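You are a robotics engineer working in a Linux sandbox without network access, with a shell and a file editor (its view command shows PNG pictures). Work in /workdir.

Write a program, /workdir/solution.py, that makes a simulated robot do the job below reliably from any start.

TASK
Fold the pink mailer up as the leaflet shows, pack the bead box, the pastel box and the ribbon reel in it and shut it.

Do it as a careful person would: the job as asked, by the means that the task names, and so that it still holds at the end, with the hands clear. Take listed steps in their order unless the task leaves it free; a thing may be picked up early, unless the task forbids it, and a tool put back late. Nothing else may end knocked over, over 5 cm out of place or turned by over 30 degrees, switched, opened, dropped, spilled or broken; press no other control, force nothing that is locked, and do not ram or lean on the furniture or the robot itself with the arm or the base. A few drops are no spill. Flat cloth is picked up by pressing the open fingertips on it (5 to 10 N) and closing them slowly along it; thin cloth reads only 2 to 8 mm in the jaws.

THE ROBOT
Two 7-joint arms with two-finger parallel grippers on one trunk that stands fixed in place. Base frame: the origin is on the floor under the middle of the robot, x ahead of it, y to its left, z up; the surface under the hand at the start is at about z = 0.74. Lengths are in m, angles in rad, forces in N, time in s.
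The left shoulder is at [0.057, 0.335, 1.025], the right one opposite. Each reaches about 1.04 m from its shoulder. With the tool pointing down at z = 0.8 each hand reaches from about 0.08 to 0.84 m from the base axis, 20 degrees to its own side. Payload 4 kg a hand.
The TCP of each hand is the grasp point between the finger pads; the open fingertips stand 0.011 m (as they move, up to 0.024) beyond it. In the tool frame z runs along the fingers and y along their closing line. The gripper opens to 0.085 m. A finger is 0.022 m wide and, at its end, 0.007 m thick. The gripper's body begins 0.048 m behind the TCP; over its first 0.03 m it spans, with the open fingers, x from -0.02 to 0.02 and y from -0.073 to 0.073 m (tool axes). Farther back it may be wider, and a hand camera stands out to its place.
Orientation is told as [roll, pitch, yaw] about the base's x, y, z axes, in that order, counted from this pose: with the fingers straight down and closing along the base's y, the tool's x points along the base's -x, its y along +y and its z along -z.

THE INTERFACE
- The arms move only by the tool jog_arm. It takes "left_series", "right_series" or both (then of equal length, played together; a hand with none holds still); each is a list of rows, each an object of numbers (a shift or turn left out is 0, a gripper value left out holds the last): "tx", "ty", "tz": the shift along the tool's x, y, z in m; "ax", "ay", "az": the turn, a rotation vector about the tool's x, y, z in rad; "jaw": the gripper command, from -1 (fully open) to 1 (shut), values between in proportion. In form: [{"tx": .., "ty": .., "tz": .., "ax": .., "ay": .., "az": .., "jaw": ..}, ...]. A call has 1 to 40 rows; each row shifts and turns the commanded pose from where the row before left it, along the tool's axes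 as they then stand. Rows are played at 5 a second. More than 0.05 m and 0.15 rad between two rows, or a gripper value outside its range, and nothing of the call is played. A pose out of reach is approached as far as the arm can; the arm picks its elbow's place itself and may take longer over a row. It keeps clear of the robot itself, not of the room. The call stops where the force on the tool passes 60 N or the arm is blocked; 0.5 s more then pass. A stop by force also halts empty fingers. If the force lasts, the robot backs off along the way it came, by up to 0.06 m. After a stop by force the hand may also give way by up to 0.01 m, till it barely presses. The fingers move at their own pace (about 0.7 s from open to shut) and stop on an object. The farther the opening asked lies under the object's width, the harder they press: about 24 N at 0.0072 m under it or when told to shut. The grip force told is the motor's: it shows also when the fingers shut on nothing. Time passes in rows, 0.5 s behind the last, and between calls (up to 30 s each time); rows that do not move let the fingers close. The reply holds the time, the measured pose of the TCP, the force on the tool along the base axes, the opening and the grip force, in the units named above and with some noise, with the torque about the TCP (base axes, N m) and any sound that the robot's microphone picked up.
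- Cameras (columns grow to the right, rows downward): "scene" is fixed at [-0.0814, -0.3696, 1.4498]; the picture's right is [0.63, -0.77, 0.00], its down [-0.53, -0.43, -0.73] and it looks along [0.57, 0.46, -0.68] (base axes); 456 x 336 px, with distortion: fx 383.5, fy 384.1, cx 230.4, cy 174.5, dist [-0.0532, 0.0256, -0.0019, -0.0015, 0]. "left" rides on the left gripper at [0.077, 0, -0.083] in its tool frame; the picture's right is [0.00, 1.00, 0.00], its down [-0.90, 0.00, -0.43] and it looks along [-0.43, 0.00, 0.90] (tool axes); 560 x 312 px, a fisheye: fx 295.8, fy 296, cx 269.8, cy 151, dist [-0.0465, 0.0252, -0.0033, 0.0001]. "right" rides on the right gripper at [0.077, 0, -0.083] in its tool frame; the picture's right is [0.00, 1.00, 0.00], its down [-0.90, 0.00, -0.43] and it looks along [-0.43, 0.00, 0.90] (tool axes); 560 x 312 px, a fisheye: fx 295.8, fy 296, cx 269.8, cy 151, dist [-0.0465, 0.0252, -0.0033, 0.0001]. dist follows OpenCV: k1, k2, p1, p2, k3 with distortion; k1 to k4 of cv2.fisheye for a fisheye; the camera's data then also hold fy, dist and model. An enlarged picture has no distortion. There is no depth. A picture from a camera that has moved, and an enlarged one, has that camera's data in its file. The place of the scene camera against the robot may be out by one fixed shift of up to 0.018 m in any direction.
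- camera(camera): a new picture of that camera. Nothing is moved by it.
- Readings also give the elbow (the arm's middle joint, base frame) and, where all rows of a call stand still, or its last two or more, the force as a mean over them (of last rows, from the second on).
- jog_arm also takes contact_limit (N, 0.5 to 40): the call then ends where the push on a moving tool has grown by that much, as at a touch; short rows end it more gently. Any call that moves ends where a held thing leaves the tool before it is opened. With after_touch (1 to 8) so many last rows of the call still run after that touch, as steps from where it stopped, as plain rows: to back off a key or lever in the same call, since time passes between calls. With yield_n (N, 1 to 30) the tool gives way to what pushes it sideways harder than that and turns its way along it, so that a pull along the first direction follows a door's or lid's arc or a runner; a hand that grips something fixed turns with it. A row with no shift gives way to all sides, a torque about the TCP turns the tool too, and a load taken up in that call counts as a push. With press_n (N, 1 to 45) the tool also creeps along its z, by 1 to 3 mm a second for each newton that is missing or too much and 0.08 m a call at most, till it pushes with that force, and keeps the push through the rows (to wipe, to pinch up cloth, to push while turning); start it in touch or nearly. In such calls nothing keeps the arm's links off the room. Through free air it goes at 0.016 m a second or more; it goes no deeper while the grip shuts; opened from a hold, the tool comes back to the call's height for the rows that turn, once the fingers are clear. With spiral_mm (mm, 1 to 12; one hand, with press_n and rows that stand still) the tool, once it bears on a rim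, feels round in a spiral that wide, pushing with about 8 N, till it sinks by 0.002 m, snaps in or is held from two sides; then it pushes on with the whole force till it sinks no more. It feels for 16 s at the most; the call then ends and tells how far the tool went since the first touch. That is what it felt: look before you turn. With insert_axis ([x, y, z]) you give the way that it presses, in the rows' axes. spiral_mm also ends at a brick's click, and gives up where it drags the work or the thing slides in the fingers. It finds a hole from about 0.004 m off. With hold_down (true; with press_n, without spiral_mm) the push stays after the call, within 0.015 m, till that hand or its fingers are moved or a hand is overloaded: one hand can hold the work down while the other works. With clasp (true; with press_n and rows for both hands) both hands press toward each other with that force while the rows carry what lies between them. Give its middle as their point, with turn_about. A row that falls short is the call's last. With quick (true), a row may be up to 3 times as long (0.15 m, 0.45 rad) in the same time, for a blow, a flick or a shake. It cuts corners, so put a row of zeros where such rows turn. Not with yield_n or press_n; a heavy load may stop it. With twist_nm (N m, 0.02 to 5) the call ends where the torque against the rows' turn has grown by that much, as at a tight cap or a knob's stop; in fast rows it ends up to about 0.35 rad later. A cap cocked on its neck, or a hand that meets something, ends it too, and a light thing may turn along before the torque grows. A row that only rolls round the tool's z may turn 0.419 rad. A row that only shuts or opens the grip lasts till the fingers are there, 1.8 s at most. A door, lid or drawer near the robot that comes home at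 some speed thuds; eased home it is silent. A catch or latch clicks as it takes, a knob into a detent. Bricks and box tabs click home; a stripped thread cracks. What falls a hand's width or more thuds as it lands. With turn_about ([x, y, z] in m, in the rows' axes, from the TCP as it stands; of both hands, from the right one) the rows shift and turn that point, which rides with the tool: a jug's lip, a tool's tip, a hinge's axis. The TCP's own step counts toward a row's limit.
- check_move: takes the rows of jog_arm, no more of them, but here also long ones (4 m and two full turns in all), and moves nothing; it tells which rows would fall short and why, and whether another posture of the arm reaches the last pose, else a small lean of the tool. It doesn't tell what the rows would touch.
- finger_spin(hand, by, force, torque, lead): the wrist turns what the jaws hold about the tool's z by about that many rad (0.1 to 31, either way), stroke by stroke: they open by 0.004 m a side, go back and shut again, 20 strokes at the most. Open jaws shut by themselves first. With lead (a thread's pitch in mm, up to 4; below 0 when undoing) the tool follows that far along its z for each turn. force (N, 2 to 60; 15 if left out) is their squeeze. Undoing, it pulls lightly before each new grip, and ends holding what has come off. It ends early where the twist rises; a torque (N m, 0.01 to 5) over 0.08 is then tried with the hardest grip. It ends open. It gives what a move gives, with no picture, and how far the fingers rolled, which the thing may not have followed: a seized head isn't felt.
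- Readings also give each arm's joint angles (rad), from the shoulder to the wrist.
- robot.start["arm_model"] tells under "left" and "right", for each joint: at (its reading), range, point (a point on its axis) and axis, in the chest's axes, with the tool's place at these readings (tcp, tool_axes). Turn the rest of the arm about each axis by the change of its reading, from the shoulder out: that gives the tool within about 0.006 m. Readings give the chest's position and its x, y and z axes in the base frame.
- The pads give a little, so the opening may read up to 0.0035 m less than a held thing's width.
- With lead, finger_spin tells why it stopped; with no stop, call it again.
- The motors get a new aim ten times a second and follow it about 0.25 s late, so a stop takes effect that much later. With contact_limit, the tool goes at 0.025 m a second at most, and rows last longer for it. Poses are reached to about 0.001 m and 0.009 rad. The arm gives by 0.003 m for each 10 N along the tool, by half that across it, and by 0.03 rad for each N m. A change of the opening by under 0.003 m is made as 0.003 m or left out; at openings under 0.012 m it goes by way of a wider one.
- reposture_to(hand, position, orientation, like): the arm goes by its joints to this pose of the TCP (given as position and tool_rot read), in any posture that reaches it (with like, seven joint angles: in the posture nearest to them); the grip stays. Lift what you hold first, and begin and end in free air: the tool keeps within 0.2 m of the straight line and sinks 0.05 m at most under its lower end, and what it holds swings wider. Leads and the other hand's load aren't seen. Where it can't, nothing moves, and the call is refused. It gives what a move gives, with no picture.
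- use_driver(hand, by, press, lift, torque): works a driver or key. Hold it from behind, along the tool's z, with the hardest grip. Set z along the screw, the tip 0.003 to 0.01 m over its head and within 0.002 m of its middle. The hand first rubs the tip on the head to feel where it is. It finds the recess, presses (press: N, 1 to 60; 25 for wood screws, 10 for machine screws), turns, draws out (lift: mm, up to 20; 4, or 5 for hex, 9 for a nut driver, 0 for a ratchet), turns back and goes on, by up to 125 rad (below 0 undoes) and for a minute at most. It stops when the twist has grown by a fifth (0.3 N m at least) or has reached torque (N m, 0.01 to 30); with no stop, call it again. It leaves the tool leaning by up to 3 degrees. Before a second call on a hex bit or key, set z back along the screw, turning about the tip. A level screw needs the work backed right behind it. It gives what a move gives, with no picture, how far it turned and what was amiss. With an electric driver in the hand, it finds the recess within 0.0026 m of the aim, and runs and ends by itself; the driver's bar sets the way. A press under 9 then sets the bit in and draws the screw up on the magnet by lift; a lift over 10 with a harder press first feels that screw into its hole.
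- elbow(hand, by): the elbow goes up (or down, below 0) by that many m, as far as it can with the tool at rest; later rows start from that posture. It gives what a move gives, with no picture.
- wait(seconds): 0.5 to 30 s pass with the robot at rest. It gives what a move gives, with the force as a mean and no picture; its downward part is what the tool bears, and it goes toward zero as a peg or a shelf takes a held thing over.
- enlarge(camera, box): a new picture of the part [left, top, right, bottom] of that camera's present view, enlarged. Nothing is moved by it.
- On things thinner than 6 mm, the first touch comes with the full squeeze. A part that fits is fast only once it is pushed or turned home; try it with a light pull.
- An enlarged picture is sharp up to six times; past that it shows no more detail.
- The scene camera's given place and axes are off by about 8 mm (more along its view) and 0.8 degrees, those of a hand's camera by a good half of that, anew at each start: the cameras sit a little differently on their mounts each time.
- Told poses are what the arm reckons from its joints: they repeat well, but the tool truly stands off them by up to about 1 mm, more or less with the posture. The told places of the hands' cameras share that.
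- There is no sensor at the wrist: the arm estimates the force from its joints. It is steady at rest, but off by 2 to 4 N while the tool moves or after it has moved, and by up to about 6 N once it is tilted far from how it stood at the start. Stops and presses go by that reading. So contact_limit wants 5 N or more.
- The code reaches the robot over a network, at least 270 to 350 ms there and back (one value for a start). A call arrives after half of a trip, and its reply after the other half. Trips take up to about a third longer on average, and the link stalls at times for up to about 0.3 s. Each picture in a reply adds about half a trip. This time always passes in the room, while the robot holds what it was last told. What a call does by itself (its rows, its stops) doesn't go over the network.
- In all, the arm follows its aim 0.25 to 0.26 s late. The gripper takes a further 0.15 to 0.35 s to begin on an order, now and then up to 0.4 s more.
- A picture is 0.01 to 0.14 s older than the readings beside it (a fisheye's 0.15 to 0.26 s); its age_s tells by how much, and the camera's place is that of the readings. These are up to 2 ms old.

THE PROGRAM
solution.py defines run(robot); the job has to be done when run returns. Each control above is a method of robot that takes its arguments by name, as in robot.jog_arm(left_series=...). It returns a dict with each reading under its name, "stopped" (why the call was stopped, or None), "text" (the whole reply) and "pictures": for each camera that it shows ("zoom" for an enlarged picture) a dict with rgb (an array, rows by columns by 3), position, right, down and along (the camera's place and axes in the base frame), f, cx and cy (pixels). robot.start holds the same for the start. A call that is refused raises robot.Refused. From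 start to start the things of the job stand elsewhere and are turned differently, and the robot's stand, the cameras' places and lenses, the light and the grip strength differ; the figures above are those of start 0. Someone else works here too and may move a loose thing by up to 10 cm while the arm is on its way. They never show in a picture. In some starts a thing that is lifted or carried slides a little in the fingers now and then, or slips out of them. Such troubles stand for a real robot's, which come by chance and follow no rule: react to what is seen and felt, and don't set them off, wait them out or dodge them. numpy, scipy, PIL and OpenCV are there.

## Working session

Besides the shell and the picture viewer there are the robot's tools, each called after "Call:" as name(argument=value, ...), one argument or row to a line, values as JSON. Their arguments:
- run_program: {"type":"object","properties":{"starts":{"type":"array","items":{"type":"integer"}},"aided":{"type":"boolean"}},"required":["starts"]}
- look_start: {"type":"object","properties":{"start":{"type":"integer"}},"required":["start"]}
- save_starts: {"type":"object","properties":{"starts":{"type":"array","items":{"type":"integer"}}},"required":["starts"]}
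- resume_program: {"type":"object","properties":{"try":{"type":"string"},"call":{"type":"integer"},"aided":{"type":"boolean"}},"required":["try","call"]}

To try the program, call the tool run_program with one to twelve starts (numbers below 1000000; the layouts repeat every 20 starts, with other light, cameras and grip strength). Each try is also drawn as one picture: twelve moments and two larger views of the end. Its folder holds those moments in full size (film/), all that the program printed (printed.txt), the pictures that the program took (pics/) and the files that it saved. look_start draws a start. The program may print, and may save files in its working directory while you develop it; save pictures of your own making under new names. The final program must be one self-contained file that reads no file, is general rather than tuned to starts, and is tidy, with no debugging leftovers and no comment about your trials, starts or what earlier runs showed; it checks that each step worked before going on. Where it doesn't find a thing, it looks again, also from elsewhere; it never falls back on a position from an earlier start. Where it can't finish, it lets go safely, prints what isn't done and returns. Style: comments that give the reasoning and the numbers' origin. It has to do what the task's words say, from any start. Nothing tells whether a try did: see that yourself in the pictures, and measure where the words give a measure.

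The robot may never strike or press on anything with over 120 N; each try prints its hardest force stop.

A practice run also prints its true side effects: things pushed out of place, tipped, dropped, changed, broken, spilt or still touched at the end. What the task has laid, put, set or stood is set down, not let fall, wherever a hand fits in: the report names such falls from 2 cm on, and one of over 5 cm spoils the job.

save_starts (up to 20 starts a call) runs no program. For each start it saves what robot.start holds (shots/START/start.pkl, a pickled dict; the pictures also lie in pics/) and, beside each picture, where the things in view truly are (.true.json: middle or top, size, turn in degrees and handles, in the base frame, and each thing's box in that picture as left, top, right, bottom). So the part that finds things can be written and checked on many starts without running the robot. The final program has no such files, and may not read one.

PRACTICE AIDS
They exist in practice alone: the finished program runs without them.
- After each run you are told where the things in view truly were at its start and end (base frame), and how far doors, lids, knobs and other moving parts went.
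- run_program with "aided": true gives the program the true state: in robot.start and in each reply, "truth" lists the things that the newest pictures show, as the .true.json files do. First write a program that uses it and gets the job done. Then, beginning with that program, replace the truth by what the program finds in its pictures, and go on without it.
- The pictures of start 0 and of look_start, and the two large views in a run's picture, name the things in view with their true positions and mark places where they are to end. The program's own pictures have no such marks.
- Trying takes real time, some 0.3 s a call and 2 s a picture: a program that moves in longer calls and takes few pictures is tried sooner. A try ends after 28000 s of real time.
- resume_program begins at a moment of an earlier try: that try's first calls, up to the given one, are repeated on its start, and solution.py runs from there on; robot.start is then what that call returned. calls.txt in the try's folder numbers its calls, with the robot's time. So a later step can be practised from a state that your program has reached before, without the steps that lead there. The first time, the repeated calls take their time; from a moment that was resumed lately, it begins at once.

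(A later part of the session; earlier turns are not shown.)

```bash
cd /workdir; cat dev/wrap.py dev/mk.sh dev/m1.py dev/m3.py
```

```text
import os, pickle
np.set_printoptions(precision=1, suppress=True, linewidth=170)
START = int(os.getcwd().split('start')[-1].split('_')[0]) if 'start' in os.getcwd() else 0
VAR = START // 20


class Dev(Folding):
    def __init__(self, robot):
        super().__init__(robot)
        self.truth = {}; self.n = -1
        a = self.arms
        for h in HANDS:
            near = SIDE[h] * np.degrees(2.55 - robot.start[h + '_joint angles'][6]) if WIND is None else WIND[h]
            a.at[h][3] = a.aim[h][3] = near + wrap(a.at[h][3] - near)
        read = a.read
        def reading(reply):
            for t in reply.get('truth') or []:
                self.truth[t['name']] = t
            if reply.get('stopped') and 'as was asked' not in reply['stopped']: print('   STOP', reply['stopped'][:150])
            if reply.get('heard'): print('   HEARD', self.n + 1, reply['heard'])
            r = read(reply); self.n += 1
            with open('log.txt', 'a') as f:
                f.write(f"{self.n} t={reply.get('clock')} " + ' | '.join(f"{h[0].upper()} aim {a.aim[h]} off {a.at[h]-a.aim[h]} f {a.force[h]} q {np.round(reply.get(h+'_joint angles', 0), 1)}" for h in HANDS) + ' | ' + self.state() + '\n      ' + ' / '.join(l for l in reply.get('text', '').split('\n') if not any(l.startswith(k) for k in ('left_', 'right_', 'left joints', 'right joints', 'chest', 'clock', 'truth')))[:400] + '\n')
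            return r
        a.read = reading
        reading(robot.start)

    def locate(self):
        m = self.truth['pink mailer']
        folds = self.box.folds if self.box else {}
        self.box = Mailer(m['centre'][0] * 1000, m['centre'][1] * 1000, wrap(m['yaw'] + 90), 740)
        self.box.folds = folds

    def good(self, name):
        t = self.truth[name]
        return vec(*t['centre'][:2]) * 1000, t['yaw']

    def state(self):
        m = self.truth['pink mailer']
        ab = lambda n: ''.join(w[0] for w in n[12:].split()).upper() if n != 'pink mailer lid' else 'LID'
        return (f"M {m['centre'][0]*1000:.0f},{m['centre'][1]*1000:.0f},{m['centre'][2]*1000-741:.0f} y{wrap(m['yaw']+90):.0f} t{m['tilt']} | "
              + ' '.join(f"{ab(n)}{t['now']:.0f}" for n, t in sorted(self.truth.items()) if 'now' in t and 'mailer' in n and abs(t['now']) > 1.5 and not self.quiet(n, t)))

    def quiet(self, n, t):
        return False

    def note(self, tag, pic=False):
        if pic: self.arms.picture(self.hand('own') if pic is True else pic)
        a = self.arms; f = lambda h: ','.join(f'{v:.0f}' for v in a.force[h])
        print(f"#{self.n} {tag} t={a.reply.get('clock')} fL {f('left')} fR {f('right')} | {self.state()}")


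def guarded(robot, body):
    j = Dev(robot)
    try:
        body(j)
    except Trouble as e:
        import traceback
        print('TROUBLE', e, [f'{t.name}:{t.lineno}' for t in traceback.extract_tb(e.__traceback__)][2:]); j.note('at trouble')
#!/bin/bash
# mk.sh main.py : builds solution.py for a dev run
cd /workdir; cat src/[a-y]_*.py dev/wrap.py dev/$1 > solution.py; python3 -m py_compile solution.py
WIND = dict(left=0, right=0)
XC = {11: 417, 3: 350}.get(START % 20, 417)
Dev.BACK = [151, 152][VAR % 2]; Dev.WING = [168, 172][VAR % 2]; Dev.VEE = 62
def goods(j):
    for name, side, across, width, target, lean in (('bead box', -1, 0, 42, (26, -18), -18), ('ribbon reel', -1, 0, 50, (27, 17), -18), ('pastel box', 1, 90, 70, (-27, 0), 0)):
        j.side = side
        at, yaw = j.good(name)
        yaw = 0 if 'reel' in name else (yaw + across - 25 * side + 90) % 180 - 90 + 25 * side
        j.put_in(at, yaw, width, target, lean)
        if 'bead' in name: j.nudge(target[0], 19, -13)
        j.leave_box(); j.note(name, True); print(j.truth.get(name))
def rest(j):
    j.side = 1
    j.go(own=[pose(0, 220, 160, 20, (0, 25))], other=[pose(-40, -160, 140, -45, (0, -15))]); j.pinch_front()
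    j.tuck(); j.wing(); j.unpinch(); j.note('left wing', True); j.locate()
    j.side = -1
    j.go(own=[pose(0, 220, 160, 45, (0, 25))], other=[pose(-60, -200, 140, -45, (0, -15))]); j.pinch_front()
    j.wing(); j.unpinch((0, -40, 80)); j.note('right wing', True); j.locate()
    j.shut_lid()
def body(j):
    j.locate(); j.note('start')
    j.home(); j.square_up(XC, 0, 0); j.note('squared'); j.locate()
    j.front_wall(); j.locate()
    for k in range(3):
        try:
            j.back_wall(); j.locate(); break
        except Slipped:
            j.go(other=[shifted(j.aim('other'), z=50, gap=45)]); j.note('slipped', 'right'); j.locate()
    j.go(other=[pose(-20, -120, 130, -45, (0, -20))]); j.pinch_front(own=[pose(60, 260, 150, 0, (10, 35))]); j.carry(450, 0, 0); j.note('carried')
    j.ears(); j.unpinch(); j.note('left ears'); j.locate()
    j.side = -1
    j.go(own=[pose(0, 200, 160, 45, (0, 25))], other=[pose(-60, -200, 140, -45, (0, -15))]); j.pinch_front(); j.ears()
    j.right_back_wall(); j.side_wall(); j.unpinch(); j.locate()
    j.side = 1
    j.go(own=[pose(0, 220, 160, 45, (0, 25))], other=[pose(-40, -160, 140, -45, (0, -15))]); j.pinch_front()
    j.side_wall(); j.unpinch(); j.locate()
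    j.go(own=[pose(0, 220, 160, 20, (0, 15))], other=[pose(-20, -200, 160, -20, (0, -15))])
    Dev.quiet = lambda s, n, t: any(w in n for w in ('ear', 'outer', 'inner'))
    goods(j); j.locate(); rest(j)
def run(robot): guarded(robot, body)
WIND = dict(left=45, right=0)
Dev.VEE = 62
Dev.quiet = lambda s, n, t: any(w in n for w in ('ear', 'outer', 'inner'))
def body(j):
    j.locate(); j.note('start'); j.side = -1; j.box.folds = dict(front=88, back=89)
    j.arms.aim['right'][6] = 0
    j.shut_lid()
def run(robot): guarded(robot, body)
```

```bash
cd /workdir; ls runs/032_start11 runs/032_start11/pics runs/032_start11/film; cat runs/032_start11/printed.txt; cat runs/032_start11/log.txt | cut -c1-520
```

```text
runs/032_start11:
calls.txt
film
film.png
log.txt
pics
printed.txt
solution.py

runs/032_start11/film:
00_226s.png
01_238s.png
02_266s.png
03_280s.png
04_296s.png
05_312s.png
06_350s.png
07_369s.png
08_390s.png
09_413s.png
10_461s.png
11_462s.png

runs/032_start11/pics:
226_right.json
226_right.png
231_right.json
231_right.png
237_right.json
237_right.png
239_right.json
239_right.png
241_right.json
241_right.png
244_right.json
244_right.png
247_right.json
247_right.png
#0 start t=417.8 fL 1,1,3 fR -1,0,-0 | M 451,1,0 y0 t0 | FW90 LLW91 LWT86 RLW85 RWT84 TF54
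#3 holding t=426.3 fL 1,1,15 fR -1,0,2 | M 451,1,0 y0 t0 | BW89 FW90 LLW91 LWT86 RLW85 RWT84 TF54
#5 lid 36 t=None fL 1,2,16 fR 3,2,4 | M 451,1,0 y0 t0 | BW91 FW90 LLW100 LWT86 LID50 RLW88 RWT84 TF54
#8 lid free t=437.4 fL 1,2,2 fR 1,-0,1 | M 451,1,0 y0 t0 | BW91 FW90 LLW91 LWT86 LID24 RLW85 RWT84 TF54
#10 vee 35 t=None fL -0,1,3 fR -1,1,4 | M 466,4,0 y0 t0 | BW91 FW90 LLW91 LWT86 LID58 RLW88 RWT84 TF76
#12 vee 18 t=None fL 0,1,3 fR 1,0,2 | M 470,4,0 y0 t0 | BW91 FW90 LLW91 LWT86 LID73 RLW89 RWT84 TF69
#14 down t=None fL 1,1,3 fR 2,-1,8 | M 453,4,0 y-2 t0 | BW91 FW90 LLW91 LWT86 LID86 RLW89 RWT84 TF48
#17 let go t=None fL 1,1,3 fR 1,1,0 | M 452,4,0 y-2 t0 | BW91 FW90 LLW91 LWT86 LID54 RLW88 RWT84 TF47
#19 end t=None fL 1,1,3 fR 0,1,0 | M 452,4,0 y-2 t0 | BW91 FW90 LLW91 LWT86 LID54 RLW88 RWT84 TF47
0 t=417.8 L aim [387.9  70.2 859.2  90.    0.1  24.9  40. ] off [0. 0. 0. 0. 0. 0. 0.] f [0.6 0.8 2.9] q [-0.3  0.6 -0.8  2.1  0.   0.5  1.1] | R aim [ 475.9 -158.4  860.9   -9.9  -11.2  -60.3    0. ] off [0. 0. 0. 0. 0. 0. 0.] f [-1.1  0.  -0.1] q [-1.1  1.5 -1.5  2.1  0.9  0.6  2.4] | M 451,1,0 y0 t0 | FW90 LLW91 LWT86 RLW85 RWT84 TF54
      taken
1 t=423.1 L aim [418.   83.5 818.3   0.    0.   38.    0. ] off [ 0.1 -0.1  0.6  0.1 -0.2  0.1  0. ] f [0.8 1.9 0.4] q [-0.6  1.  -1.2  2.1  0.8  0.4  2.2] | R aim [541.2  41.  889.1 -10.   30.  -48.    0. ] off [ 0.6  0.7  0.2  0.1 -0.4 -0.   0. ] f [-0.4  0.7  1.5] q [-0.2  1.5 -1.5  1.   0.5  1.4  2.3] | M 451,1,0 y0 t0 | BW89 FW90 LLW91 LWT86 RLW85 RWT84 TF54
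      stops so far: 1, the hardest at 60 N
2 t=424.9 L aim [418.   83.4 793.6   0.1  -0.1  38.    0. ] off [ 0.1  0.2 15.6  0.1 -0.1  0.1  0. ] f [1.7 0.6 3.1] q [-0.6  1.  -1.1  2.1  0.8  0.4  2.2] | R aim [541.4  41.3 889.2 -10.   29.8 -48.    0. ] off [ 0.3  0.   0.2 -0.1  0.1  0.1  0. ] f [-0.6  0.1  1.5] q [-0.2  1.5 -1.5  1.   0.4  1.4  2.3] | M 451,1,0 y0 t0 | BW89 FW90 LLW91 LWT86 RLW85 RWT84 TF54
      stops so far: 1, the hardest at 60 N / stopped in row 5 (left hand): the force on the tool changed by as much as was asked; the commanded pose now lies on the row's line, as far along as the tool got
3 t=426.3 L aim [418.2  83.6 809.1   0.1  -0.2  38.1   0. ] off [-0.1 -1.  -1.7 -0.  -0.2  0.3  0. ] f [ 0.6  0.9 15.3] q [-0.6  1.  -1.1  2.1  0.8  0.3  2.2] | R aim [541.4  41.3 889.2 -10.   29.8 -48.    0. ] off [ 0.2 -0.1  0.3 -0.1  0.1  0.1  0. ] f [-0.8  0.1  1.7] q [-0.2  1.5 -1.5  1.   0.4  1.4  2.3] | M 451,1,0 y0 t0 | BW89 FW90 LLW91 LWT86 RLW85 RWT84 TF54
      stops so far: 1, the hardest at 60 N
4 t=429.9 L aim [418.1  82.6 807.4   0.1  -0.4  38.4   0. ] off [ 0.1 -0.  -0.1 -0.1  0.1  0.1  0. ] f [ 0.6  1.6 16.2] q [-0.6  1.  -1.1  2.1  0.8  0.3  2.2] | R aim [442.7  41.  863.9 -10.   15.3 -35.2   0. ] off [ 0.5 -0.4  0.9 -0.2  0.1 -0.1  0. ] f [2.6 1.6 4.3] q [-0.3  1.2 -1.3  1.6  0.6  0.9  2. ] | M 451,1,0 y0 t0 | BW91 FW90 LLW100 LWT86 LID50 RLW88 RWT84 TF54
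      stops so far: 1, the hardest at 60 N
5 t=None L aim [418.1  82.6 807.4   0.1  -0.4  38.4   0. ] off [ 0.1 -0.  -0.1 -0.1  0.1  0.1  0. ] f [ 0.6  1.6 16.2] q 0 | R aim [442.7  41.  863.9 -10.   15.3 -35.2   0. ] off [ 0.5 -0.4  0.9 -0.2  0.1 -0.1  0. ] f [2.6 1.6 4.3] q 0 | M 451,1,0 y0 t0 | BW91 FW90 LLW100 LWT86 LID50 RLW88 RWT84 TF54
      taken
6 t=434.9 L aim [418.1  82.6 807.4   0.1  -0.4  38.4   0. ] off [ 0.2 -0.  -0.2 -0.1  0.   0.1  0. ] f [ 0.7  1.3 15.9] q [-0.6  1.  -1.1  2.1  0.8  0.3  2.2] | R aim [451. -44. 935. -90.  22.   0.  62.] off [ 0.6 -0.2  0.8 -0.2  0.2  0.2 -0.1] f [0.8 1.  1.1] q [ 0.2  0.9 -0.8  1.1  0.3  1.6  0.7] | M 451,1,0 y0 t0 | BW91 FW90 LLW91 LWT86 LID24 RLW85 RWT84 TF54
      stops so far: 1, the hardest at 60 N
7 t=436.5 L aim [418.  151.2 905.    0.    0.   38.    0. ] off [ 0.7  0.7 -5.9  0.1  0.3 -0.5  0. ] f [ 0.1 -0.6  2. ] q [-0.9  1.  -1.5  2.   0.6  0.7  2.4] | R aim [451.2 -44.1 935.3 -90.1  22.1   0.1  62. ] off [ 0.2  0.4  0.6 -0.   0.1  0.1 -0.1] f [0.7 0.  1.2] q [ 0.2  0.9 -0.8  1.1  0.3  1.6  0.7] | M 451,1,0 y0 t0 | BW91 FW90 LLW91 LWT86 LID24 RLW85 RWT84 TF54
      stops so far: 1, the hardest at 60 N
8 t=437.4 L aim [418.  151.2 905.    0.    0.   38.    0. ] off [ 0.1  0.1 -0.2 -0.2 -0.1  0.2  0. ] f [1.3 1.8 2.4] q [-0.9  1.  -1.5  2.   0.6  0.7  2.4] | R aim [451.2 -44.1 935.3 -90.1  22.1   0.1  62. ] off [ 0.2  0.2  0.5 -0.   0.1  0.1 -0.1] f [ 0.6 -0.2  1.2] q [ 0.2  0.9 -0.8  1.1  0.3  1.6  0.7] | M 451,1,0 y0 t0 | BW91 FW90 LLW91 LWT86 LID24 RLW85 RWT84 TF54
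      stops so far: 1, the hardest at 60 N
9 t=440.8 L aim [418.1 151.3 904.9  -0.1  -0.   38.1   0. ] off [-0.2 -0.1 -0.2 -0.1  0.   0.2  0. ] f [-0.1  0.9  2.7] q [-0.9  1.  -1.5  2.   0.6  0.7  2.4] | R aim [438.4  -9.  839.3 -90.    7.8   0.   62. ] off [ 0.1  0.   2.1 -0.  -0.3 -0.1  0.3] f [-0.7  1.2  4.4] q [ 0.2  0.8 -0.8  1.5  0.5  1.1  0.5] | M 466,4,0 y0 t0 | BW91 FW90 LLW91 LWT86 LID58 RLW88 RWT84 TF76
      stops so far: 1, the hardest at 60 N
10 t=None L aim [418.1 151.3 904.9  -0.1  -0.   38.1   0. ] off [-0.2 -0.1 -0.2 -0.1  0.   0.2  0. ] f [-0.1  0.9  2.7] q 0 | R aim [438.4  -9.  839.3 -90.    7.8   0.   62. ] off [ 0.1  0.   2.1 -0.  -0.3 -0.1  0.3] f [-0.7  1.2  4.4] q 0 | M 466,4,0 y0 t0 | BW91 FW90 LLW91 LWT86 LID58 RLW88 RWT84 TF76
      taken
11 t=443.3 L aim [418.1 151.3 904.9  -0.1  -0.   38.1   0. ] off [-0.2 -0.1 -0.2 -0.1  0.   0.2  0. ] f [0.1 1.1 3. ] q [-0.9  1.  -1.5  2.   0.6  0.7  2.4] | R aim [431.6  -9.  818.2 -90.   -8.2   0.   62. ] off [-0.1  0.   1.6  0.3  0.1 -0.3 -0.1] f [0.6 0.5 1.5] q [ 0.4  0.7 -0.6  1.8  0.7  0.8  0.2] | M 470,4,0 y0 t0 | BW91 FW90 LLW91 LWT86 LID73 RLW89 RWT84 TF69
      stops so far: 1, the hardest at 60 N
12 t=None L aim [418.1 151.3 904.9  -0.1  -0.   38.1   0. ] off [-0.2 -0.1 -0.2 -0.1  0.   0.2  0. ] f [0.1 1.1 3. ] q 0 | R aim [431.6  -9.  818.2 -90.   -8.2   0.   62. ] off [-0.1  0.   1.6  0.3  0.1 -0.3 -0.1] f [0.6 0.5 1.5] q 0 | M 470,4,0 y0 t0 | BW91 FW90 LLW91 LWT86 LID73 RLW89 RWT84 TF69
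      taken
13 t=446.7 L aim [418.1 151.3 904.9  -0.1  -0.   38.1   0. ] off [-0.2 -0.1 -0.1 -0.1  0.   0.2  0. ] f [0.6 0.9 2.8] q [-0.9  1.  -1.5  2.   0.6  0.7  2.4] | R aim [398.4  -9.  808.2 -90.    6.    0.   85. ] off [ 2.6  0.1  4.6 -0.  -0.6 -0.1  0.7] f [ 2.4 -0.9  8.4] q [ 0.3  0.8 -0.7  1.6  0.5  1.   0.4] | M 453,4,0 y-2 t0 | BW91 FW90 LLW91 LWT86 LID86 RLW89 RWT84 TF48
      stops so far: 1, the hardest at 60 N
14 t=None L aim [418.1 151.3 904.9  -0.1  -0.   38.1   0. ] off [-0.2 -0.1 -0.1 -0.1  0.   0.2  0. ] f [0.6 0.9 2.8] q 0 | R aim [398.4  -9.  808.2 -90.    6.    0.   85. ] off [ 2.6  0.1  4.6 -0.  -0.6 -0.1  0.7] f [ 2.4 -0.9  8.4] q 0 | M 453,4,0 y-2 t0 | BW91 FW90 LLW91 LWT86 LID86 RLW89 RWT84 TF48
      taken
15 t=453.9 L aim [418.1 151.3 904.9  -0.1  -0.   38.1   0. ] off [-0.2 -0.1 -0.1 -0.1  0.   0.2  0. ] f [0.7 1.1 2.6] q [-0.9  1.  -1.5  2.   0.6  0.7  2.4] | R aim [398.4  -9.  808.2 -90.    6.    0.   85. ] off [ 2.3  0.1  4.3 -0.  -0.6 -0.   0.3] f [ 2.2 -1.   8. ] q [ 0.3  0.8 -0.7  1.6  0.5  1.   0.4] | M 453,4,0 y-2 t0 | BW91 FW90 LLW91 LWT86 LID86 RLW89 RWT84 TF47
      stops so far: 1, the hardest at 60 N
16 t=455.0 L aim [418.1 151.3 904.9  -0.1  -0.   38.1   0. ] off [-0.2 -0.1 -0.2 -0.1  0.   0.2  0. ] f [0.6 1.1 2.7] q [-0.9  1.  -1.5  2.   0.6  0.7  2.4] | R aim [398.4  -9.  868.2 -90.    6.    0.   85. ] off [ 0.7  0.3  1.   0.1  0.1 -0.1  0.3] f [0.6 1.2 0. ] q [ 0.2  0.7 -0.8  1.6  0.5  1.1  0.4] | M 452,4,0 y-2 t0 | BW91 FW90 LLW91 LWT86 LID54 RLW88 RWT84 TF47
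      stops so far: 1, the hardest at 60 N
17 t=None L aim [418.1 151.3 904.9  -0.1  -0.   38.1   0. ] off [-0.2 -0.1 -0.2 -0.1  0.   0.2  0. ] f [0.6 1.1 2.7] q 0 | R aim [398.7  -8.9 868.6 -90.    6.1  -0.   85. ] off [ 0.4  0.2  0.6  0.1  0.1 -0.1  0.3] f [0.6 1.2 0. ] q 0 | M 452,4,0 y-2 t0 | BW91 FW90 LLW91 LWT86 LID54 RLW88 RWT84 TF47
      taken
18 t=461.2 L aim [418.1 151.3 904.9  -0.1  -0.   38.1   0. ] off [-0.2 -0.1 -0.2 -0.1  0.   0.2  0. ] f [0.6 1.2 2.8] q [-0.9  1.  -1.5  2.   0.6  0.7  2.4] | R aim [398.7  -8.9 868.6 -90.    6.1  -0.   85. ] off [0.5 0.2 0.4 0.1 0.1 0.1 0.3] f [0.5 1.3 0.3] q [ 0.2  0.7 -0.8  1.6  0.5  1.1  0.4] | M 452,4,0 y-2 t0 | BW91 FW90 LLW91 LWT86 LID54 RLW88 RWT84 TF47
      stops so far: 1, the hardest at 60 N
19 t=None L aim [418.1 151.3 904.9  -0.1  -0.   38.1   0. ] off [-0.2 -0.1 -0.2 -0.1  0.   0.2  0. ] f [0.6 1.2 2.8] q 0 | R aim [398.7  -8.9 868.6 -90.    6.1  -0.   85. ] off [0.5 0.2 0.4 0.1 0.1 0.1 0.3] f [0.5 1.3 0.3] q 0 | M 452,4,0 y-2 t0 | BW91 FW90 LLW91 LWT86 LID54 RLW88 RWT84 TF47
      taken
```

```bash
cd /workdir; for r in 027_start11 029_start11 030_start11 031_start11; do echo $r; grep -n -m1 -B3 "hardest at 60" runs/$r/log.txt | cut -c1-420; done; cat runs/031_start11/printed.txt | cut -c1-260
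```

```text
027_start11
029_start11
030_start11
031_start11
#0 start t=227.3 fL 0,0,2 fR 0,-0,2 | M 451,0,1 y0 t0 | FW87 LBE80 LFE83 RBE90 RFE90 RIW96 ROW90 RWT83
#8 under t=242.2 fL 3,0,1 fR -2,-2,4 | M 452,-1,3 y0 t3 | BW88 FW90 LBE80 LFE83 LIW7 LOW17 LWT8 RBE90 RFE90 RIW96 ROW90 RWT83
#12 95 t=None fL 1,-0,4 fR 1,0,2 | M 450,0,1 y0 t0 | BW88 FW88 LBE90 LFE90 LIW11 LOW90 LWT83 RBE90 RFE90 RIW96 ROW90 RWT83
#17 145 gap 38.9 t=260.6 fL -0,-2,4 fR 1,1,7 | M 451,0,1 y0 t0 | BW88 FW88 LBE90 LFE90 LIW43 LOW90 LWT99 RBE90 RFE90 RIW96 ROW90 RWT83
#18 155 gap 28.8 t=262.0 fL -0,-3,2 fR 1,1,4 | M 451,0,1 y0 t0 | BW88 FW88 LBE90 LFE90 LIW54 LOW90 LWT99 RBE90 RFE90 RIW96 ROW90 RWT83
#19 165 gap 21.6 t=263.3 fL 2,-3,1 fR 0,2,5 | M 451,1,1 y0 t1 | BW88 FW88 LBE90 LFE89 LIW63 LOW89 LWT98 RBE90 RFE90 RIW96 ROW90 RWT83
   STOP stopped in row 3 (left hand): the held thing left the tool; the commanded pose is now the measured one
#20 175 gap 14.0 t=265.7 fL 1,0,1 fR -0,0,4 | M 451,-1,1 y0 t1 | BW88 FW88 LBE90 LFE90 LIW109 LOW90 LWT70 RBE90 RFE90 RIW96 ROW90 RWT83
#21 shut gap 9.4 t=267.5 fL 2,-0,-2 fR -1,1,4 | M 451,1,3 y0 t1 | BW88 FW88 LBE90 LFE90 LIW108 LOW90 LWT72 RBE90 RFE90 RIW96 ROW90 RWT83
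#22 dragged t=269.3 fL 2,-0,9 fR -1,0,1 | M 451,-1,1 y0 t0 | BW88 FW88 LBE90 LFE90 LIW108 LOW90 LWT72 RBE90 RFE90 RIW96 ROW90 RWT83
#23 dragged t=271.1 fL -0,4,28 fR -0,-0,0 | M 451,-1,1 y0 t0 | BW88 FW88 LBE90 LFE90 LIW108 LOW90 LWT73 RBE90 RFE90 RIW96 ROW90 RWT83
#24 eased t=274.0 fL 0,0,2 fR -0,-0,1 | M 451,-1,1 y0 t0 | BW88 FW88 LBE90 LFE90 LIW101 LOW90 LWT78 RBE90 RFE90 RIW96 ROW90 RWT83
#26 side t=None fL -0,1,1 fR -1,-1,1 | M 451,0,1 y0 t0 | BW88 FW88 LBE90 LFE90 LIW101 LOW90 LWT79 RBE90 RFE90 RIW96 ROW90 RWT83
   HEARD 27 click, click
#27 pressed t=279.2 fL 1,0,3 fR -1,-0,1 | M 450,-1,1 y0 t0 | BW88 FW88 LBE90 LFE90 LIW94 LOW90 LWT86 RBE90 RFE90 RIW96 ROW90 RWT83
#32 gripped 42.1 t=290.6 fL 1,2,1 fR 0,0,1 | M 450,-1,0 y0 t0 | BW88 FW89 LWT86 RWT83
#35 set down t=297.4 fL 1,1,1 fR -1,0,0 | M 450,-1,0 y0 t0 | BW89 FW89 LWT86 RWT83
#41 bead box t=None fL 0,1,2 fR -1,0,1 | M 450,0,0 y0 t0 | BW89 FW89 LWT86 RWT83
{'name': 'bead box', 'centre': [0.477, 0.045, 0.752], 'size': [0.056, 0.042, 0.018], 'yaw': 0.0, 'tilt': 0, 'foot_top_z': [0.743, 0.761]}
#43 gripped 50.0 t=312.1 fL 0,1,2 fR 1,2,-1 | M 450,0,0 y0 t0 | BW89 FW89 LWT86 RWT83
#46 set down t=318.8 fL 1,1,2 fR 0,0,3 | M 450,0,0 y0 t0 | BW89 FW89 LWT86 RWT83
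#49 ribbon reel t=None fL 1,1,2 fR 0,-1,0 | M 450,0,0 y0 t0 | BW89 FW89 LWT86 RWT83
{'name': 'ribbon reel', 'centre': [0.477, -0.018, 0.752], 'size': [0.05, 0.05, 0.018], 'yaw': 51.0, 'tilt': 0, 'foot_top_z': [0.743, 0.761]}
#51 gripped 69.8 t=328.2 fL 1,1,3 fR 1,-0,0 | M 450,0,0 y0 t0 | BW89 FW89 LWT86 RWT83
#55 set down t=337.4 fL -1,1,2 fR 1,1,0 | M 450,0,0 y0 t0 | BW89 FW89 LWT86 RWT83
#59 pastel box t=None fL 1,1,2 fR 1,1,0 | M 450,0,0 y0 t0 | BW89 FW89 LWT86 RWT83
{'name': 'pastel box', 'centre': [0.424, -0.001, 0.751], 'size': [0.07, 0.04, 0.017], 'yaw': -90.0, 'tilt': 0, 'foot_top_z': [0.743, 0.76]}
#65 tuck gripped 3.2 t=361.1 fL 1,1,2 fR -0,-0,3 | M 450,0,1 y0 t0 | BW90 FW90 LWT86 RWT83
#66 tuck rolled t=366.4 fL -1,-3,5 fR 1,1,3 | M 451,0,1 y0 t0 | BW89 FW90 LWT86 LID2 RWT83 TF109
#68 tuck t=371.6 fL 1,0,2 fR -1,0,2 | M 450,0,1 y0 t0 | BW90 FW90 LWT86 RWT83 TF55
#71 wing in t=387.4 fL -1,3,1 fR 1,1,1 | M 452,-1,1 y0 t0 | BW90 FW90 LLW154 LWT86 LID-3 RWT84 TF55
#72 wing t=389.4 fL 0,2,1 fR -1,2,3 | M 450,0,1 y0 t0 | BW89 FW90 LLW88 LWT86 LID-3 RWT84 TF55
#74 left wing t=None fL 1,2,1 fR -0,0,1 | M 451,0,0 y0 t0 | BW89 FW90 LLW88 LWT86 RWT84 TF55
#80 wing in t=410.5 fL 1,2,2 fR -2,-2,0 | M 452,1,1 y1 t0 | BW89 FW90 LLW88 LWT86 LID-3 RLW155 RWT84 TF55
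#81 wing t=412.8 fL 1,1,2 fR -0,-0,1 | M 451,0,1 y0 t0 | BW89 FW90 LLW88 LWT86 LID-3 RLW88 RWT84 TF55
#83 right wing t=None fL 0,1,2 fR 0,-1,1 | M 451,0,0 y0 t0 | BW89 FW90 LLW88 LWT86 LID-3 RLW88 RWT84 TF55
TROUBLE nothing was felt under the hand ['rest:783', 'shut_lid:686', 'hold:385', 'touch:381']
#85 at trouble t=423.0 fL 1,2,6 fR -1,0,1 | M 451,-3,0 y0 t0 | BW89 FW90 LLW88 LWT86 RLW88 RWT84 TF55
```

View /workdir/runs/032_start11/film.png

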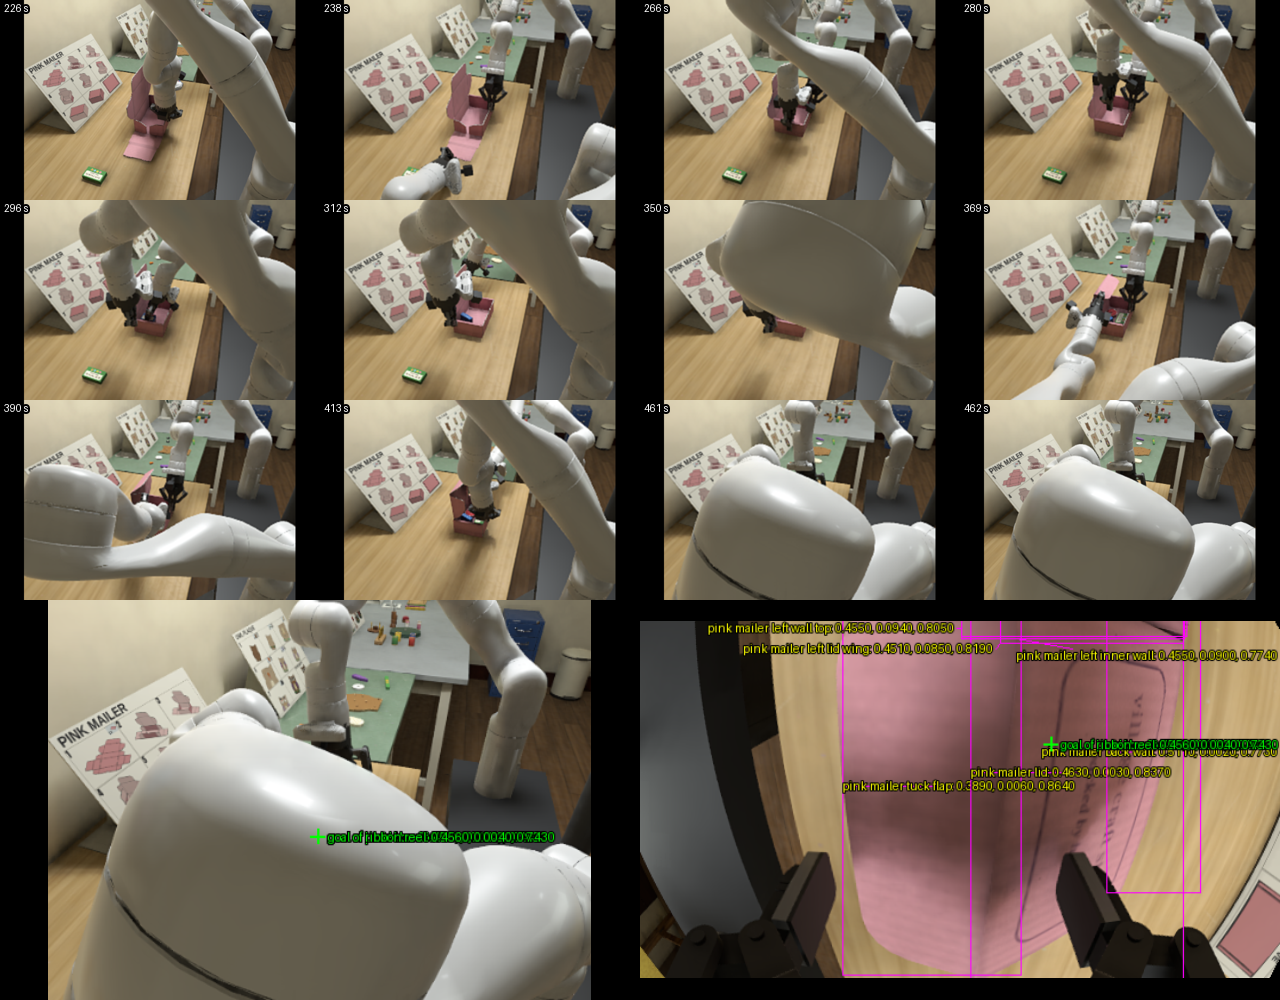

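```bash
cd /workdir; grep -c . runs/032_start11/calls.txt; grep -n -i "stop\|60" runs/032_start11/calls.txt | cut -c1-260 | head -40; sed -n 125,150p runs/032_start11/calls.txt | cut -c1-200; grep -n "stops so far" runs/031_start11/log.txt | head -3 | cut -c1-200
```

```text
200
60:60 141.4 s jog_arm
115:115 260.6 s jog_arm
160:160 351.8 s jog_arm
161:161 360.6 s jog_arm
125 279.2 s jog_arm
126 280.4 s jog_arm
127 282.6 s jog_arm
128 285.4 s jog_arm
129 288.8 s jog_arm
130 290.6 s jog_arm
131 291.9 s jog_arm
132 296.1 s jog_arm
133 297.7 s jog_arm
134 299.7 s jog_arm
135 301.4 s jog_arm
136 303.4 s jog_arm
137 304.6 s jog_arm
138 307.1 s jog_arm
139 307.4 s camera
140 310.1 s jog_arm
141 312.2 s jog_arm
142 313.6 s jog_arm
143 318.0 s jog_arm
144 319.6 s jog_arm
145 321.9 s jog_arm
146 324.3 s jog_arm
147 324.6 s camera
148 328.3 s jog_arm
149 330.3 s jog_arm
150 331.6 s jog_arm
```

```bash
cd /workdir; python3 -c "
from PIL import Image
ims=[Image.open('runs/032_start11/film/'+n) for n in ('04_296s.png','05_312s.png','07_369s.png','09_413s.png')]
print(ims[0].size)
w,h=ims[0].size
out=Image.new('RGB',(1400,1000))
for i,im in enumerate(ims):
    c=im.crop((int(w*.28),int(h*.35),int(w*.68),int(h*.75))).resize((700,500),Image.LANCZOS); out.paste(c,(700*(i%2),500*(i//2)))
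out.save('dev/a.png')
ims=[Image.open('runs/032_start11/pics/%d_right.png'%n) for n in (231,237,239,241)]
out=Image.new('RGB',(1120,624))
for i,im in enumerate(ims): out.paste(im,(560*(i%2),312*(i//2)))
out.save('dev/b.png')
"
```

```text
(640, 400)
```

View /workdir/dev/a.png

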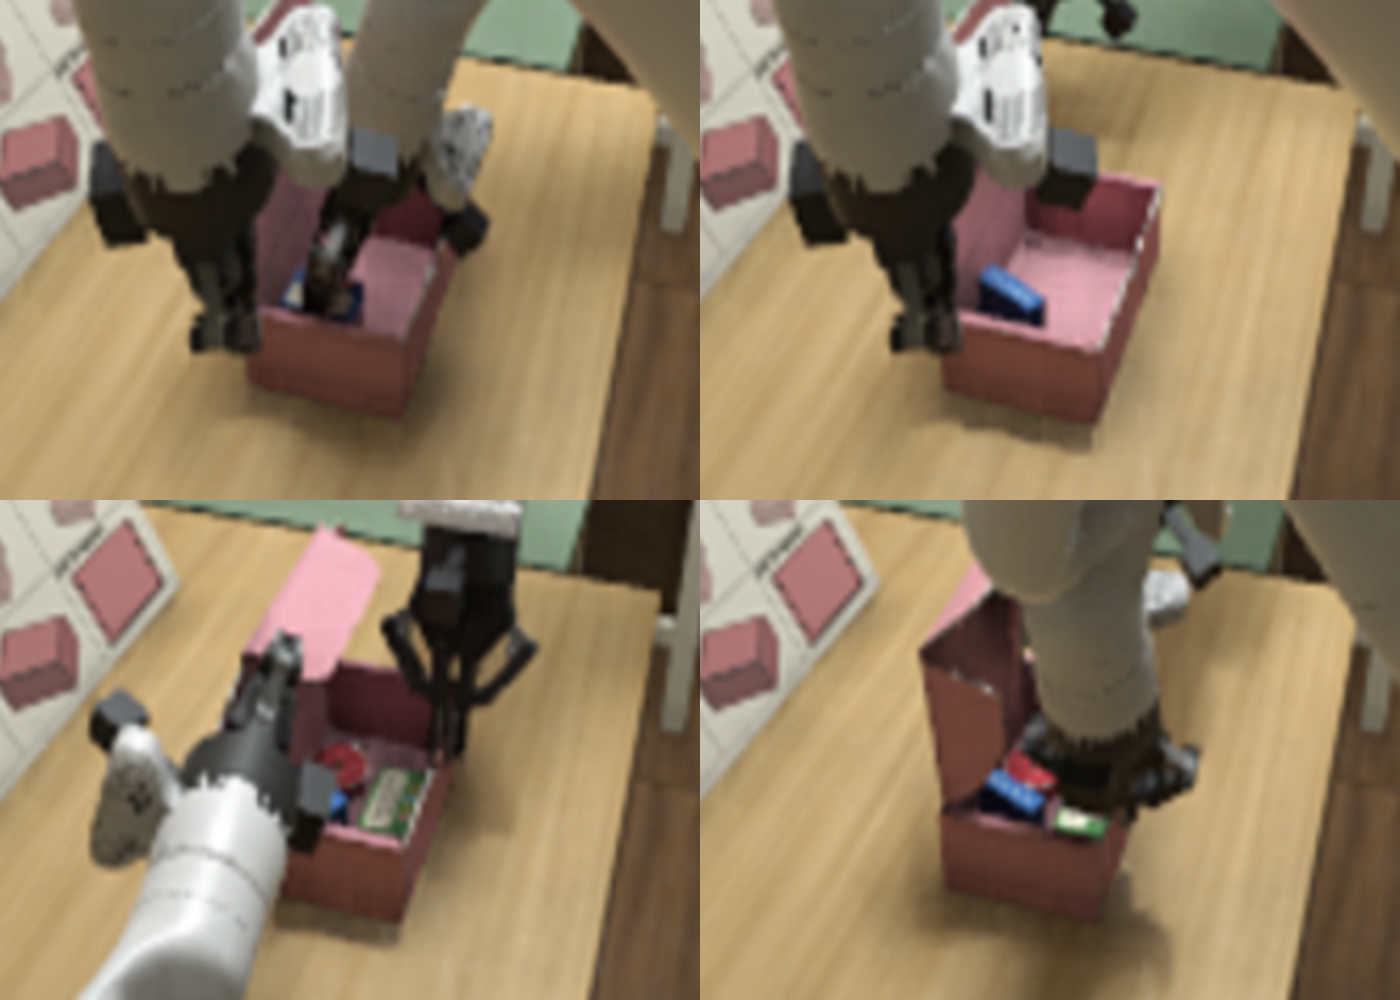

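View /workdir/dev/b.png

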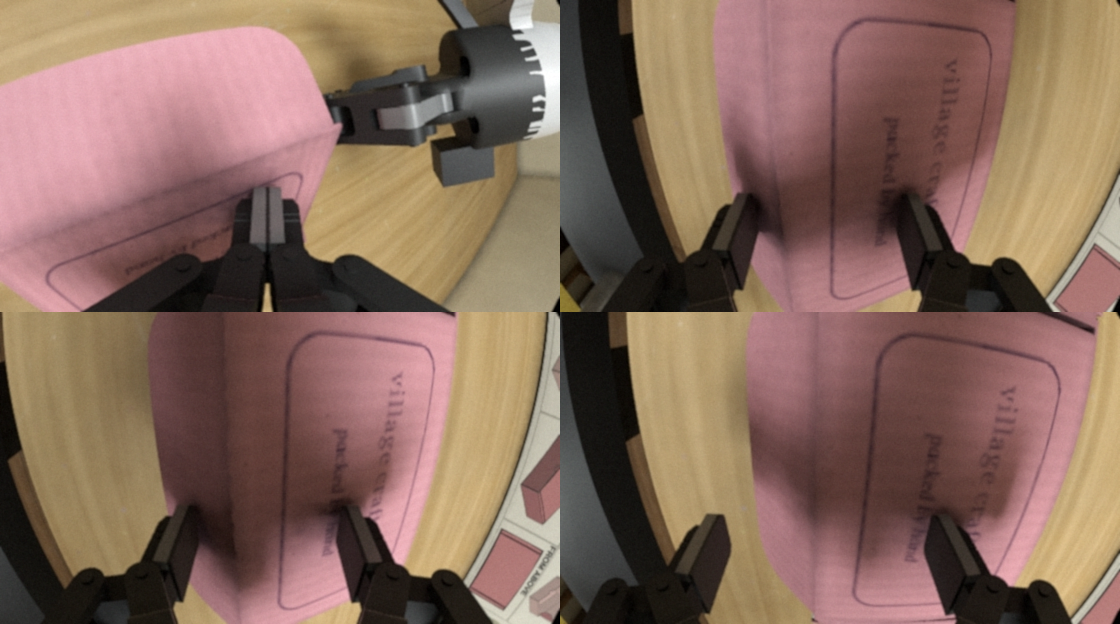

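```bash
cd /workdir; cat dev/fake.py dev/chk.py dev/t1.py; cat dev/cam.py
```

```text
# runs solution.py against the kinematic stand-in
import sys; sys.path.insert(0,'/workdir/dev'); sys.path.insert(0,'/workdir')
import chk, solution as S, numpy as np
x,y,yaw=[float(v) for v in sys.argv[1:4]]
F=chk.Fake(743.5)
F.start['truth']=[dict(name='pink mailer',centre=[x/1000,y/1000,.741],yaw=yaw-90,tilt=0)]
F.start['truth']+=[dict(name='bead box',centre=[.427,-.313,.75],yaw=42),dict(name='ribbon reel',centre=[.589,-.267,.75],yaw=51),dict(name='pastel box',centre=[.556,.334,.75],yaw=-3)]
S.Arms.check_grips=lambda s:None
S.Folding.touch=lambda s,r,depth=25:(s.work(**{r:[S.shifted(s.aim(r),z=-9)]}),s.at(r)[2])[1]
def note(self,tag,pic=0):
    F.tag=tag
    print(tag,f't={F.clock:.0f}',{r:chk.clear(self.box.local(self.arms.at[h]),self.box.folds,thr=8) for r,h in(('L','left'),('R','right'))} if '-v' in sys.argv else '')
def locate(self):
    if self.box is None: self.box=S.Mailer(x,y,yaw,740)
S.Dev.note=note; S.Dev.locate=locate
if hasattr(S,'FAKE'): S.FAKE(F)
S.run(F); print('time',F.clock,'calls',F.n)
# local geometry checker
import sys,numpy as np,cv2
sys.path.insert(0,'/workdir/dev'); sys.path.insert(0,'/workdir/src')
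from a_base import *
import kin
from scipy.spatial import cKDTree
np.set_printoptions(precision=1,suppress=True,linewidth=170)
def boxpts(x0,x1,y0,y1,s0,s1,d=5):
    g=lambda a,b:np.linspace(a,b,max(2,int(abs(b-a)/d)+2))
    X,Y,S=np.meshgrid(g(x0,x1),g(y0,y1),g(s0,s1),indexing='ij')
    m=np.zeros(X.shape,bool); m[[0,-1]]=1; m[:,[0,-1]]=1; m[:,:,[0,-1]]=1
    return np.c_[X[m],Y[m],-S[m]]
_c={}
def hull(gap):
    gap=round(max(gap,0))
    if gap in _c: return _c[gap]
    g=gap/2; P=[]; back=23.6-tip_length(gap)
    for s in (1,-1):
        P+= [boxpts(-11,11,s*g,s*(g+7),0,5.5,3),boxpts(-11,11,s*g,s*(g+12.5),5.5,35,3)]
        for t in np.arange(35,100-back,3.):
            w=np.interp(t,[35,45,88-back,105-back],[g+12.5,g+27,63+10*g/42.5,55+10*g/42.5]); x=np.interp(t,[40,41,60,61],[11,15,15,18])
            P.append(boxpts(-x,x,s*np.interp(t,[35,45,71-back],[g,g+2,8]),s*w,t,t+.1,5))
    tipn=sum(len(p) for p in P[:2])
    o=-back
    P+=[boxpts(-20,20,-40,40,71.6+o,125+o,7),boxpts(-56,0,-20,20,108+o,146+o,7),boxpts(0,97,-18,18,108+o,140+o,7),boxpts(0,78,-50,50,160+o,195+o,8)]
    a=np.arange(0,360,12.)
    for t in np.arange(112,380,10.): r=np.interp(t,[112,125,150,160],[30,37,37,45]); P.append(np.c_[r*cos(a),r*sin(a),np.full(len(a),-t-o)])
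    _c[gap]=np.vstack(P); return _c[gap]
def cloud(p): return hull(p[6])@axes(p).T+p[:3]
def segd(P,poly):
    d=np.full(len(P),1e9); ins=np.zeros(len(P),bool)
    for a,b in zip(poly,np.roll(poly,-1,0)):
        e=b-a
        if e@e<1e-9: continue
        t=np.clip((P-a)@e/(e@e),0,1); d=np.minimum(d,np.linalg.norm(P-a-t[:,None]*e,axis=1))
        if a[1]!=b[1]: ins^=((a[1]>P[:,1])!=(b[1]>P[:,1]))&(P[:,0]<a[0]+(P[:,1]-a[1])*e[0]/e[1])
    return np.where(ins,0,d),ins,d
def clear(p,folds,skip_tip=0,thr=12):
    H=hull(p[6]); C=cloud(p)[-H[:,2]>=skip_tip]; S=-H[-H[:,2]>=skip_tip,2]; out={}
    for n,(T,s) in panel_places(folds).items():
        L=(C-s)@T; m=np.abs(L[:,2]-1.5)<thr+2
        if not m.any(): continue
        d,ins,e=segd(L[m,:2],np.array(PANELS[n][3],float)); dz=np.abs(L[m,2]-1.5)-1.5
        D=np.where(ins,dz,np.hypot(d,np.maximum(dz,0))); i=D.argmin()
        if D[i]<thr: out[n]=(round(D[i]),round(S[m][i]))
    out['z']=round(C[S>30][:,2].min())
    return out
def hands(p,q): return round(cKDTree(cloud(p)).query(cloud(q))[0].min())
def render(items,folds,name,size=420,ctr=(20,0,80),sc=0.75):
    ims=[]
    for az,el in ((-90,89.9),(-90,0),(180,0),(-140,25)):
        f=-vec(cos(az)*cos(el),sin(az)*cos(el),sin(el)); r=np.cross(f,(0,0,1)); r/=np.linalg.norm(r); u=np.cross(r,f)
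        pr=lambda P:np.c_[size/2+sc*(P-ctr)@r,size/2-sc*(P-ctr)@u].astype(np.int32)
        im=np.full((size,size,3),255,np.uint8)
        for p,col in zip(items,((200,120,0),(0,140,0),(0,0,0))):
            for x,y in pr(cloud(p)):
                if 0<=x<size and 0<=y<size: im[y,x]=col
        for n,(T,s) in panel_places(folds).items():
            cv2.polylines(im,[pr(np.c_[np.array(PANELS[n][3]),np.full(len(PANELS[n][3]),1.5)]@T.T+s)],True,(120,0,255),1,cv2.LINE_AA)
        ims.append(im)
    im=np.hstack(ims)
    if name: cv2.imwrite(name,im)
    return im
class Fake:
    """kinematic stand-in: tracks rows with IK, reports reach and clearances"""
    class Refused(Exception): pass
    def __init__(s,floor=743.,verbose=True):
        s.q={h:kin.Q0[h].copy() for h in HANDS}; s.T={h:kin.fk(h,s.q[h])[:2] for h in HANDS}; s.gap={h:85. for h in HANDS}
        s.clock=0; s.n=0; s.stop_z=floor; s.verbose=verbose; s.start=s.rep(); s.tag=''
    def rep(s,stopped=None):
        r=dict(clock=s.clock,stopped=stopped,text='',pictures={},heard='click')
        for h in HANDS:
            p,R=s.T[h]; r[h+'_position']=list(p); r[h+'_tool_rot']=list(Rotation.from_matrix(R@FINGERS_DOWN).as_euler('xyz')); r[h+'_force']=[0,0,0]; r[h+'_torque']=[0,0,0]
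            r[h+'_finger_gap']=s.gap[h]/1000; r[h+'_joint angles']=list(s.q[h]); r[h+'_gripper_force']=0
        return r
    def P(s,h):
        p,R=s.T[h]; return vec(*(p*1000+R[:,2]*tip_length(s.gap[h])),*attitude(R,0),s.gap[h])
    def reposture_to(s,hand,position,orientation,like):
        s.T[hand]=(np.array(position),Rotation.from_euler('xyz',orientation).as_matrix()@FINGERS_DOWN); s.q[hand],e,er=kin.ik(hand,*s.T[hand],np.array(like),it=40,null=0); s.clock+=2; s.n+=1
        if e>1e-3: print('  reposture fails',hand)
        return s.rep()
    def wait(s,seconds): s.clock+=seconds; return s.rep()
    def camera(s,camera): r=s.rep(); r['pictures']={camera:None}; return r
    def jog_arm(s,left_series=None,right_series=None,**kw):
        ser={h:x for h,x in (('left',left_series),('right',right_series)) if x}; n=len(next(iter(ser.values()))); assert n<=40
        s.n+=1; worst={h:0 for h in ser}; hh=999; zz=999; tr=999; stopped=None; sh=999; j7=0
        for i in range(n):
            for h,x in ser.items():
                r=x[i]; t=vec(*[r.get(k,0) for k in('tx','ty','tz')]); w=vec(*[r.get(k,0) for k in('ax','ay','az')])
                assert np.linalg.norm(t)<=.05 and (np.linalg.norm(w)<=.15 or (np.linalg.norm(t)<1e-6 and abs(w[2])<=.419)),(r,s.tag)
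                p,R=s.T[h]; s.T[h]=(p+R@t,R@kin.rv(w)); s.gap[h]=42.5*(1-r['jaw']) if 'jaw' in r else s.gap[h]
                s.q[h],e,er=kin.ik(h,*s.T[h],s.q[h],it=12,null=0.2); worst[h]=max(worst[h],e*1000,er*300)
                W=(s.T[h][0]-.3095*s.T[h][1][:,2])*1000; sh=min(sh,np.linalg.norm(W-(58,335*SIDE[h],1025))); j7=max(j7,abs(s.q[h][6]))
                C=cloud(s.P(h)); zz=min(zz,C[-hull(s.gap[h])[:,2]>30,2].min()-740); tr=min(tr,np.hypot(C[:,0],C[:,1]).min())
                if 'contact_limit' in kw and C[:,2].min()<s.stop_z and (R@t)[2]<-.001: stopped='touch as was asked'
            if i%2==0 or i==n-1: hh=min(hh,hands(s.P('left'),s.P('right')))
            s.clock+=.2
            if stopped: break
        s.clock+=.9
        flags=[f'IK {h} {worst[h]:.0f}' for h in ser if worst[h]>1]+[t for t,c in ((f'hands {hh}',hh<30),(f'low {zz:.0f}',zz<15),(f'trunk {tr:.0f}',tr<130),(f'shoulder {sh:.0f}',sh<262),(f'j7 {j7:.2f}',j7>2.9)) if c]
        if flags and s.verbose: print(f'  call {s.n} {s.tag}:',', '.join(flags))
        return s.rep(stopped)
import sys; sys.path.insert(0,'/workdir/dev')
from chk import *
F0={'front':90,'back':90,**{f'{s} {p}':90 for s in SIDE for p in('front ear','back ear','outer','top','inner')}}
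H=pose(12, -96.5, RIM , 0, (0, -32))
gap=62
def face(name, along, opening, tuck=0,y=15): return outer_face(name, TUCK_X + along, y, {"back": 90, "lid": 90 - opening, "tuck": tuck})
def push(opening): return touching(*face("lid", -25, opening,y=-40), 0, (ramp(opening, (35, 90), (25, 50)), 28))
def vee(opening, tuck):
    front = face("tuck", 28, opening, tuck)[0]
    along = optimize.brentq(lambda s: np.linalg.norm(face("lid", -s, opening)[0] - front) - gap, 0, 110)
    rear = face("lid", -along, opening)[0]
    return pose(*(front + rear) / 2, 90, (np.degrees(np.arctan2(front[2] - rear[2], rear[0] - front[0])), 0), gap)
def last(opening): return with_point((0, -42.5, 0), face("lid", -ramp(opening, (0, 18), (45, gap + 2)), opening)[0], 90, (6, 0), 85)
G=lambda o,t:{**F0,'lid':90-o,'tuck':t,'left wing':92,'right wing':92}
f=lambda d:{k:v for k,v in d.items() if k in('lid','tuck','right wing')}
for o in (100,90,75,63,50,36): print('push',o,clear(push(o),G(o,55)),hands(push(o),H), 'H',f(clear(H,G(o,55),0)))
for o,t in ((66, 50), (46, 78), (35, 110),(19,110)): print('vee',o,hands(vee(o,t),H),f(clear(H,G(o,t),0)))
for o in (19,0): print('last',o,hands(last(o),H),f(clear(H,G(o,90),0)))
import numpy as np, cv2
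def project(pic, P):
    P=np.asarray(P,float); sh=P.shape[:-1]; P=P.reshape(-1,3)-pic['position']
    x,y,z=P@pic['right'],P@pic['down'],P@pic['along']
    m=pic.get('model'); d=pic.get('dist')
    if m=='fisheye':
        r=np.hypot(x,y); t=np.arctan2(r,z); td=t*(1+d[0]*t**2+d[1]*t**4+d[2]*t**6+d[3]*t**8); s=td/np.maximum(r,1e-12); u,v=x*s,y*s
    else:
        u,v=x/z,y/z
        if d is not None and m=='radial':
            r2=u*u+v*v; k=1+d[0]*r2+d[1]*r2**2+d[4]*r2**3
            u,v=u*k+2*d[2]*u*v+d[3]*(r2+2*u*u), v*k+d[2]*(r2+2*v*v)+2*d[3]*u*v
    return np.stack([pic['f']*u+pic['cx'],pic.get('fy',pic['f'])*v+pic['cy']],-1).reshape(sh+(2,))
def ortho(pic,o,ex,ey,xr,yr,s):
    X,Y=np.meshgrid(np.arange(xr[0],xr[1],1/s),np.arange(yr[1],yr[0],-1/s))
    uv=project(pic,o+(X[...,None]*ex+Y[...,None]*ey)/1000).astype(np.float32)
    return cv2.remap(pic['rgb'][:,:,::-1].copy(),uv[...,0],uv[...,1],cv2.INTER_CUBIC)
def grid(im,xr,yr,s,d=20,col=(255,255,0)):
    o=im.copy()
    for x in range(int(np.ceil(xr[0]/d))*d,int(xr[1]),d):
        u=int((x-xr[0])*s); cv2.line(o,(u,0),(u,im.shape[0]),col,1); cv2.putText(im,str(x),(u+1,10),0,0.35,(0,0,255)); cv2.putText(o,str(x),(u+1,10),0,0.35,(0,0,255))
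    for y in range(int(np.ceil(yr[0]/d))*d,int(yr[1]),d):
        v=int((yr[1]-y)*s); cv2.line(o,(0,v),(im.shape[1],v),col,1); cv2.putText(im,str(y),(1,v-1),0,0.35,(0,0,255)); cv2.putText(o,str(y),(1,v-1),0,0.35,(0,0,255))
    return cv2.addWeighted(im,0.7,o,0.3,0)
```

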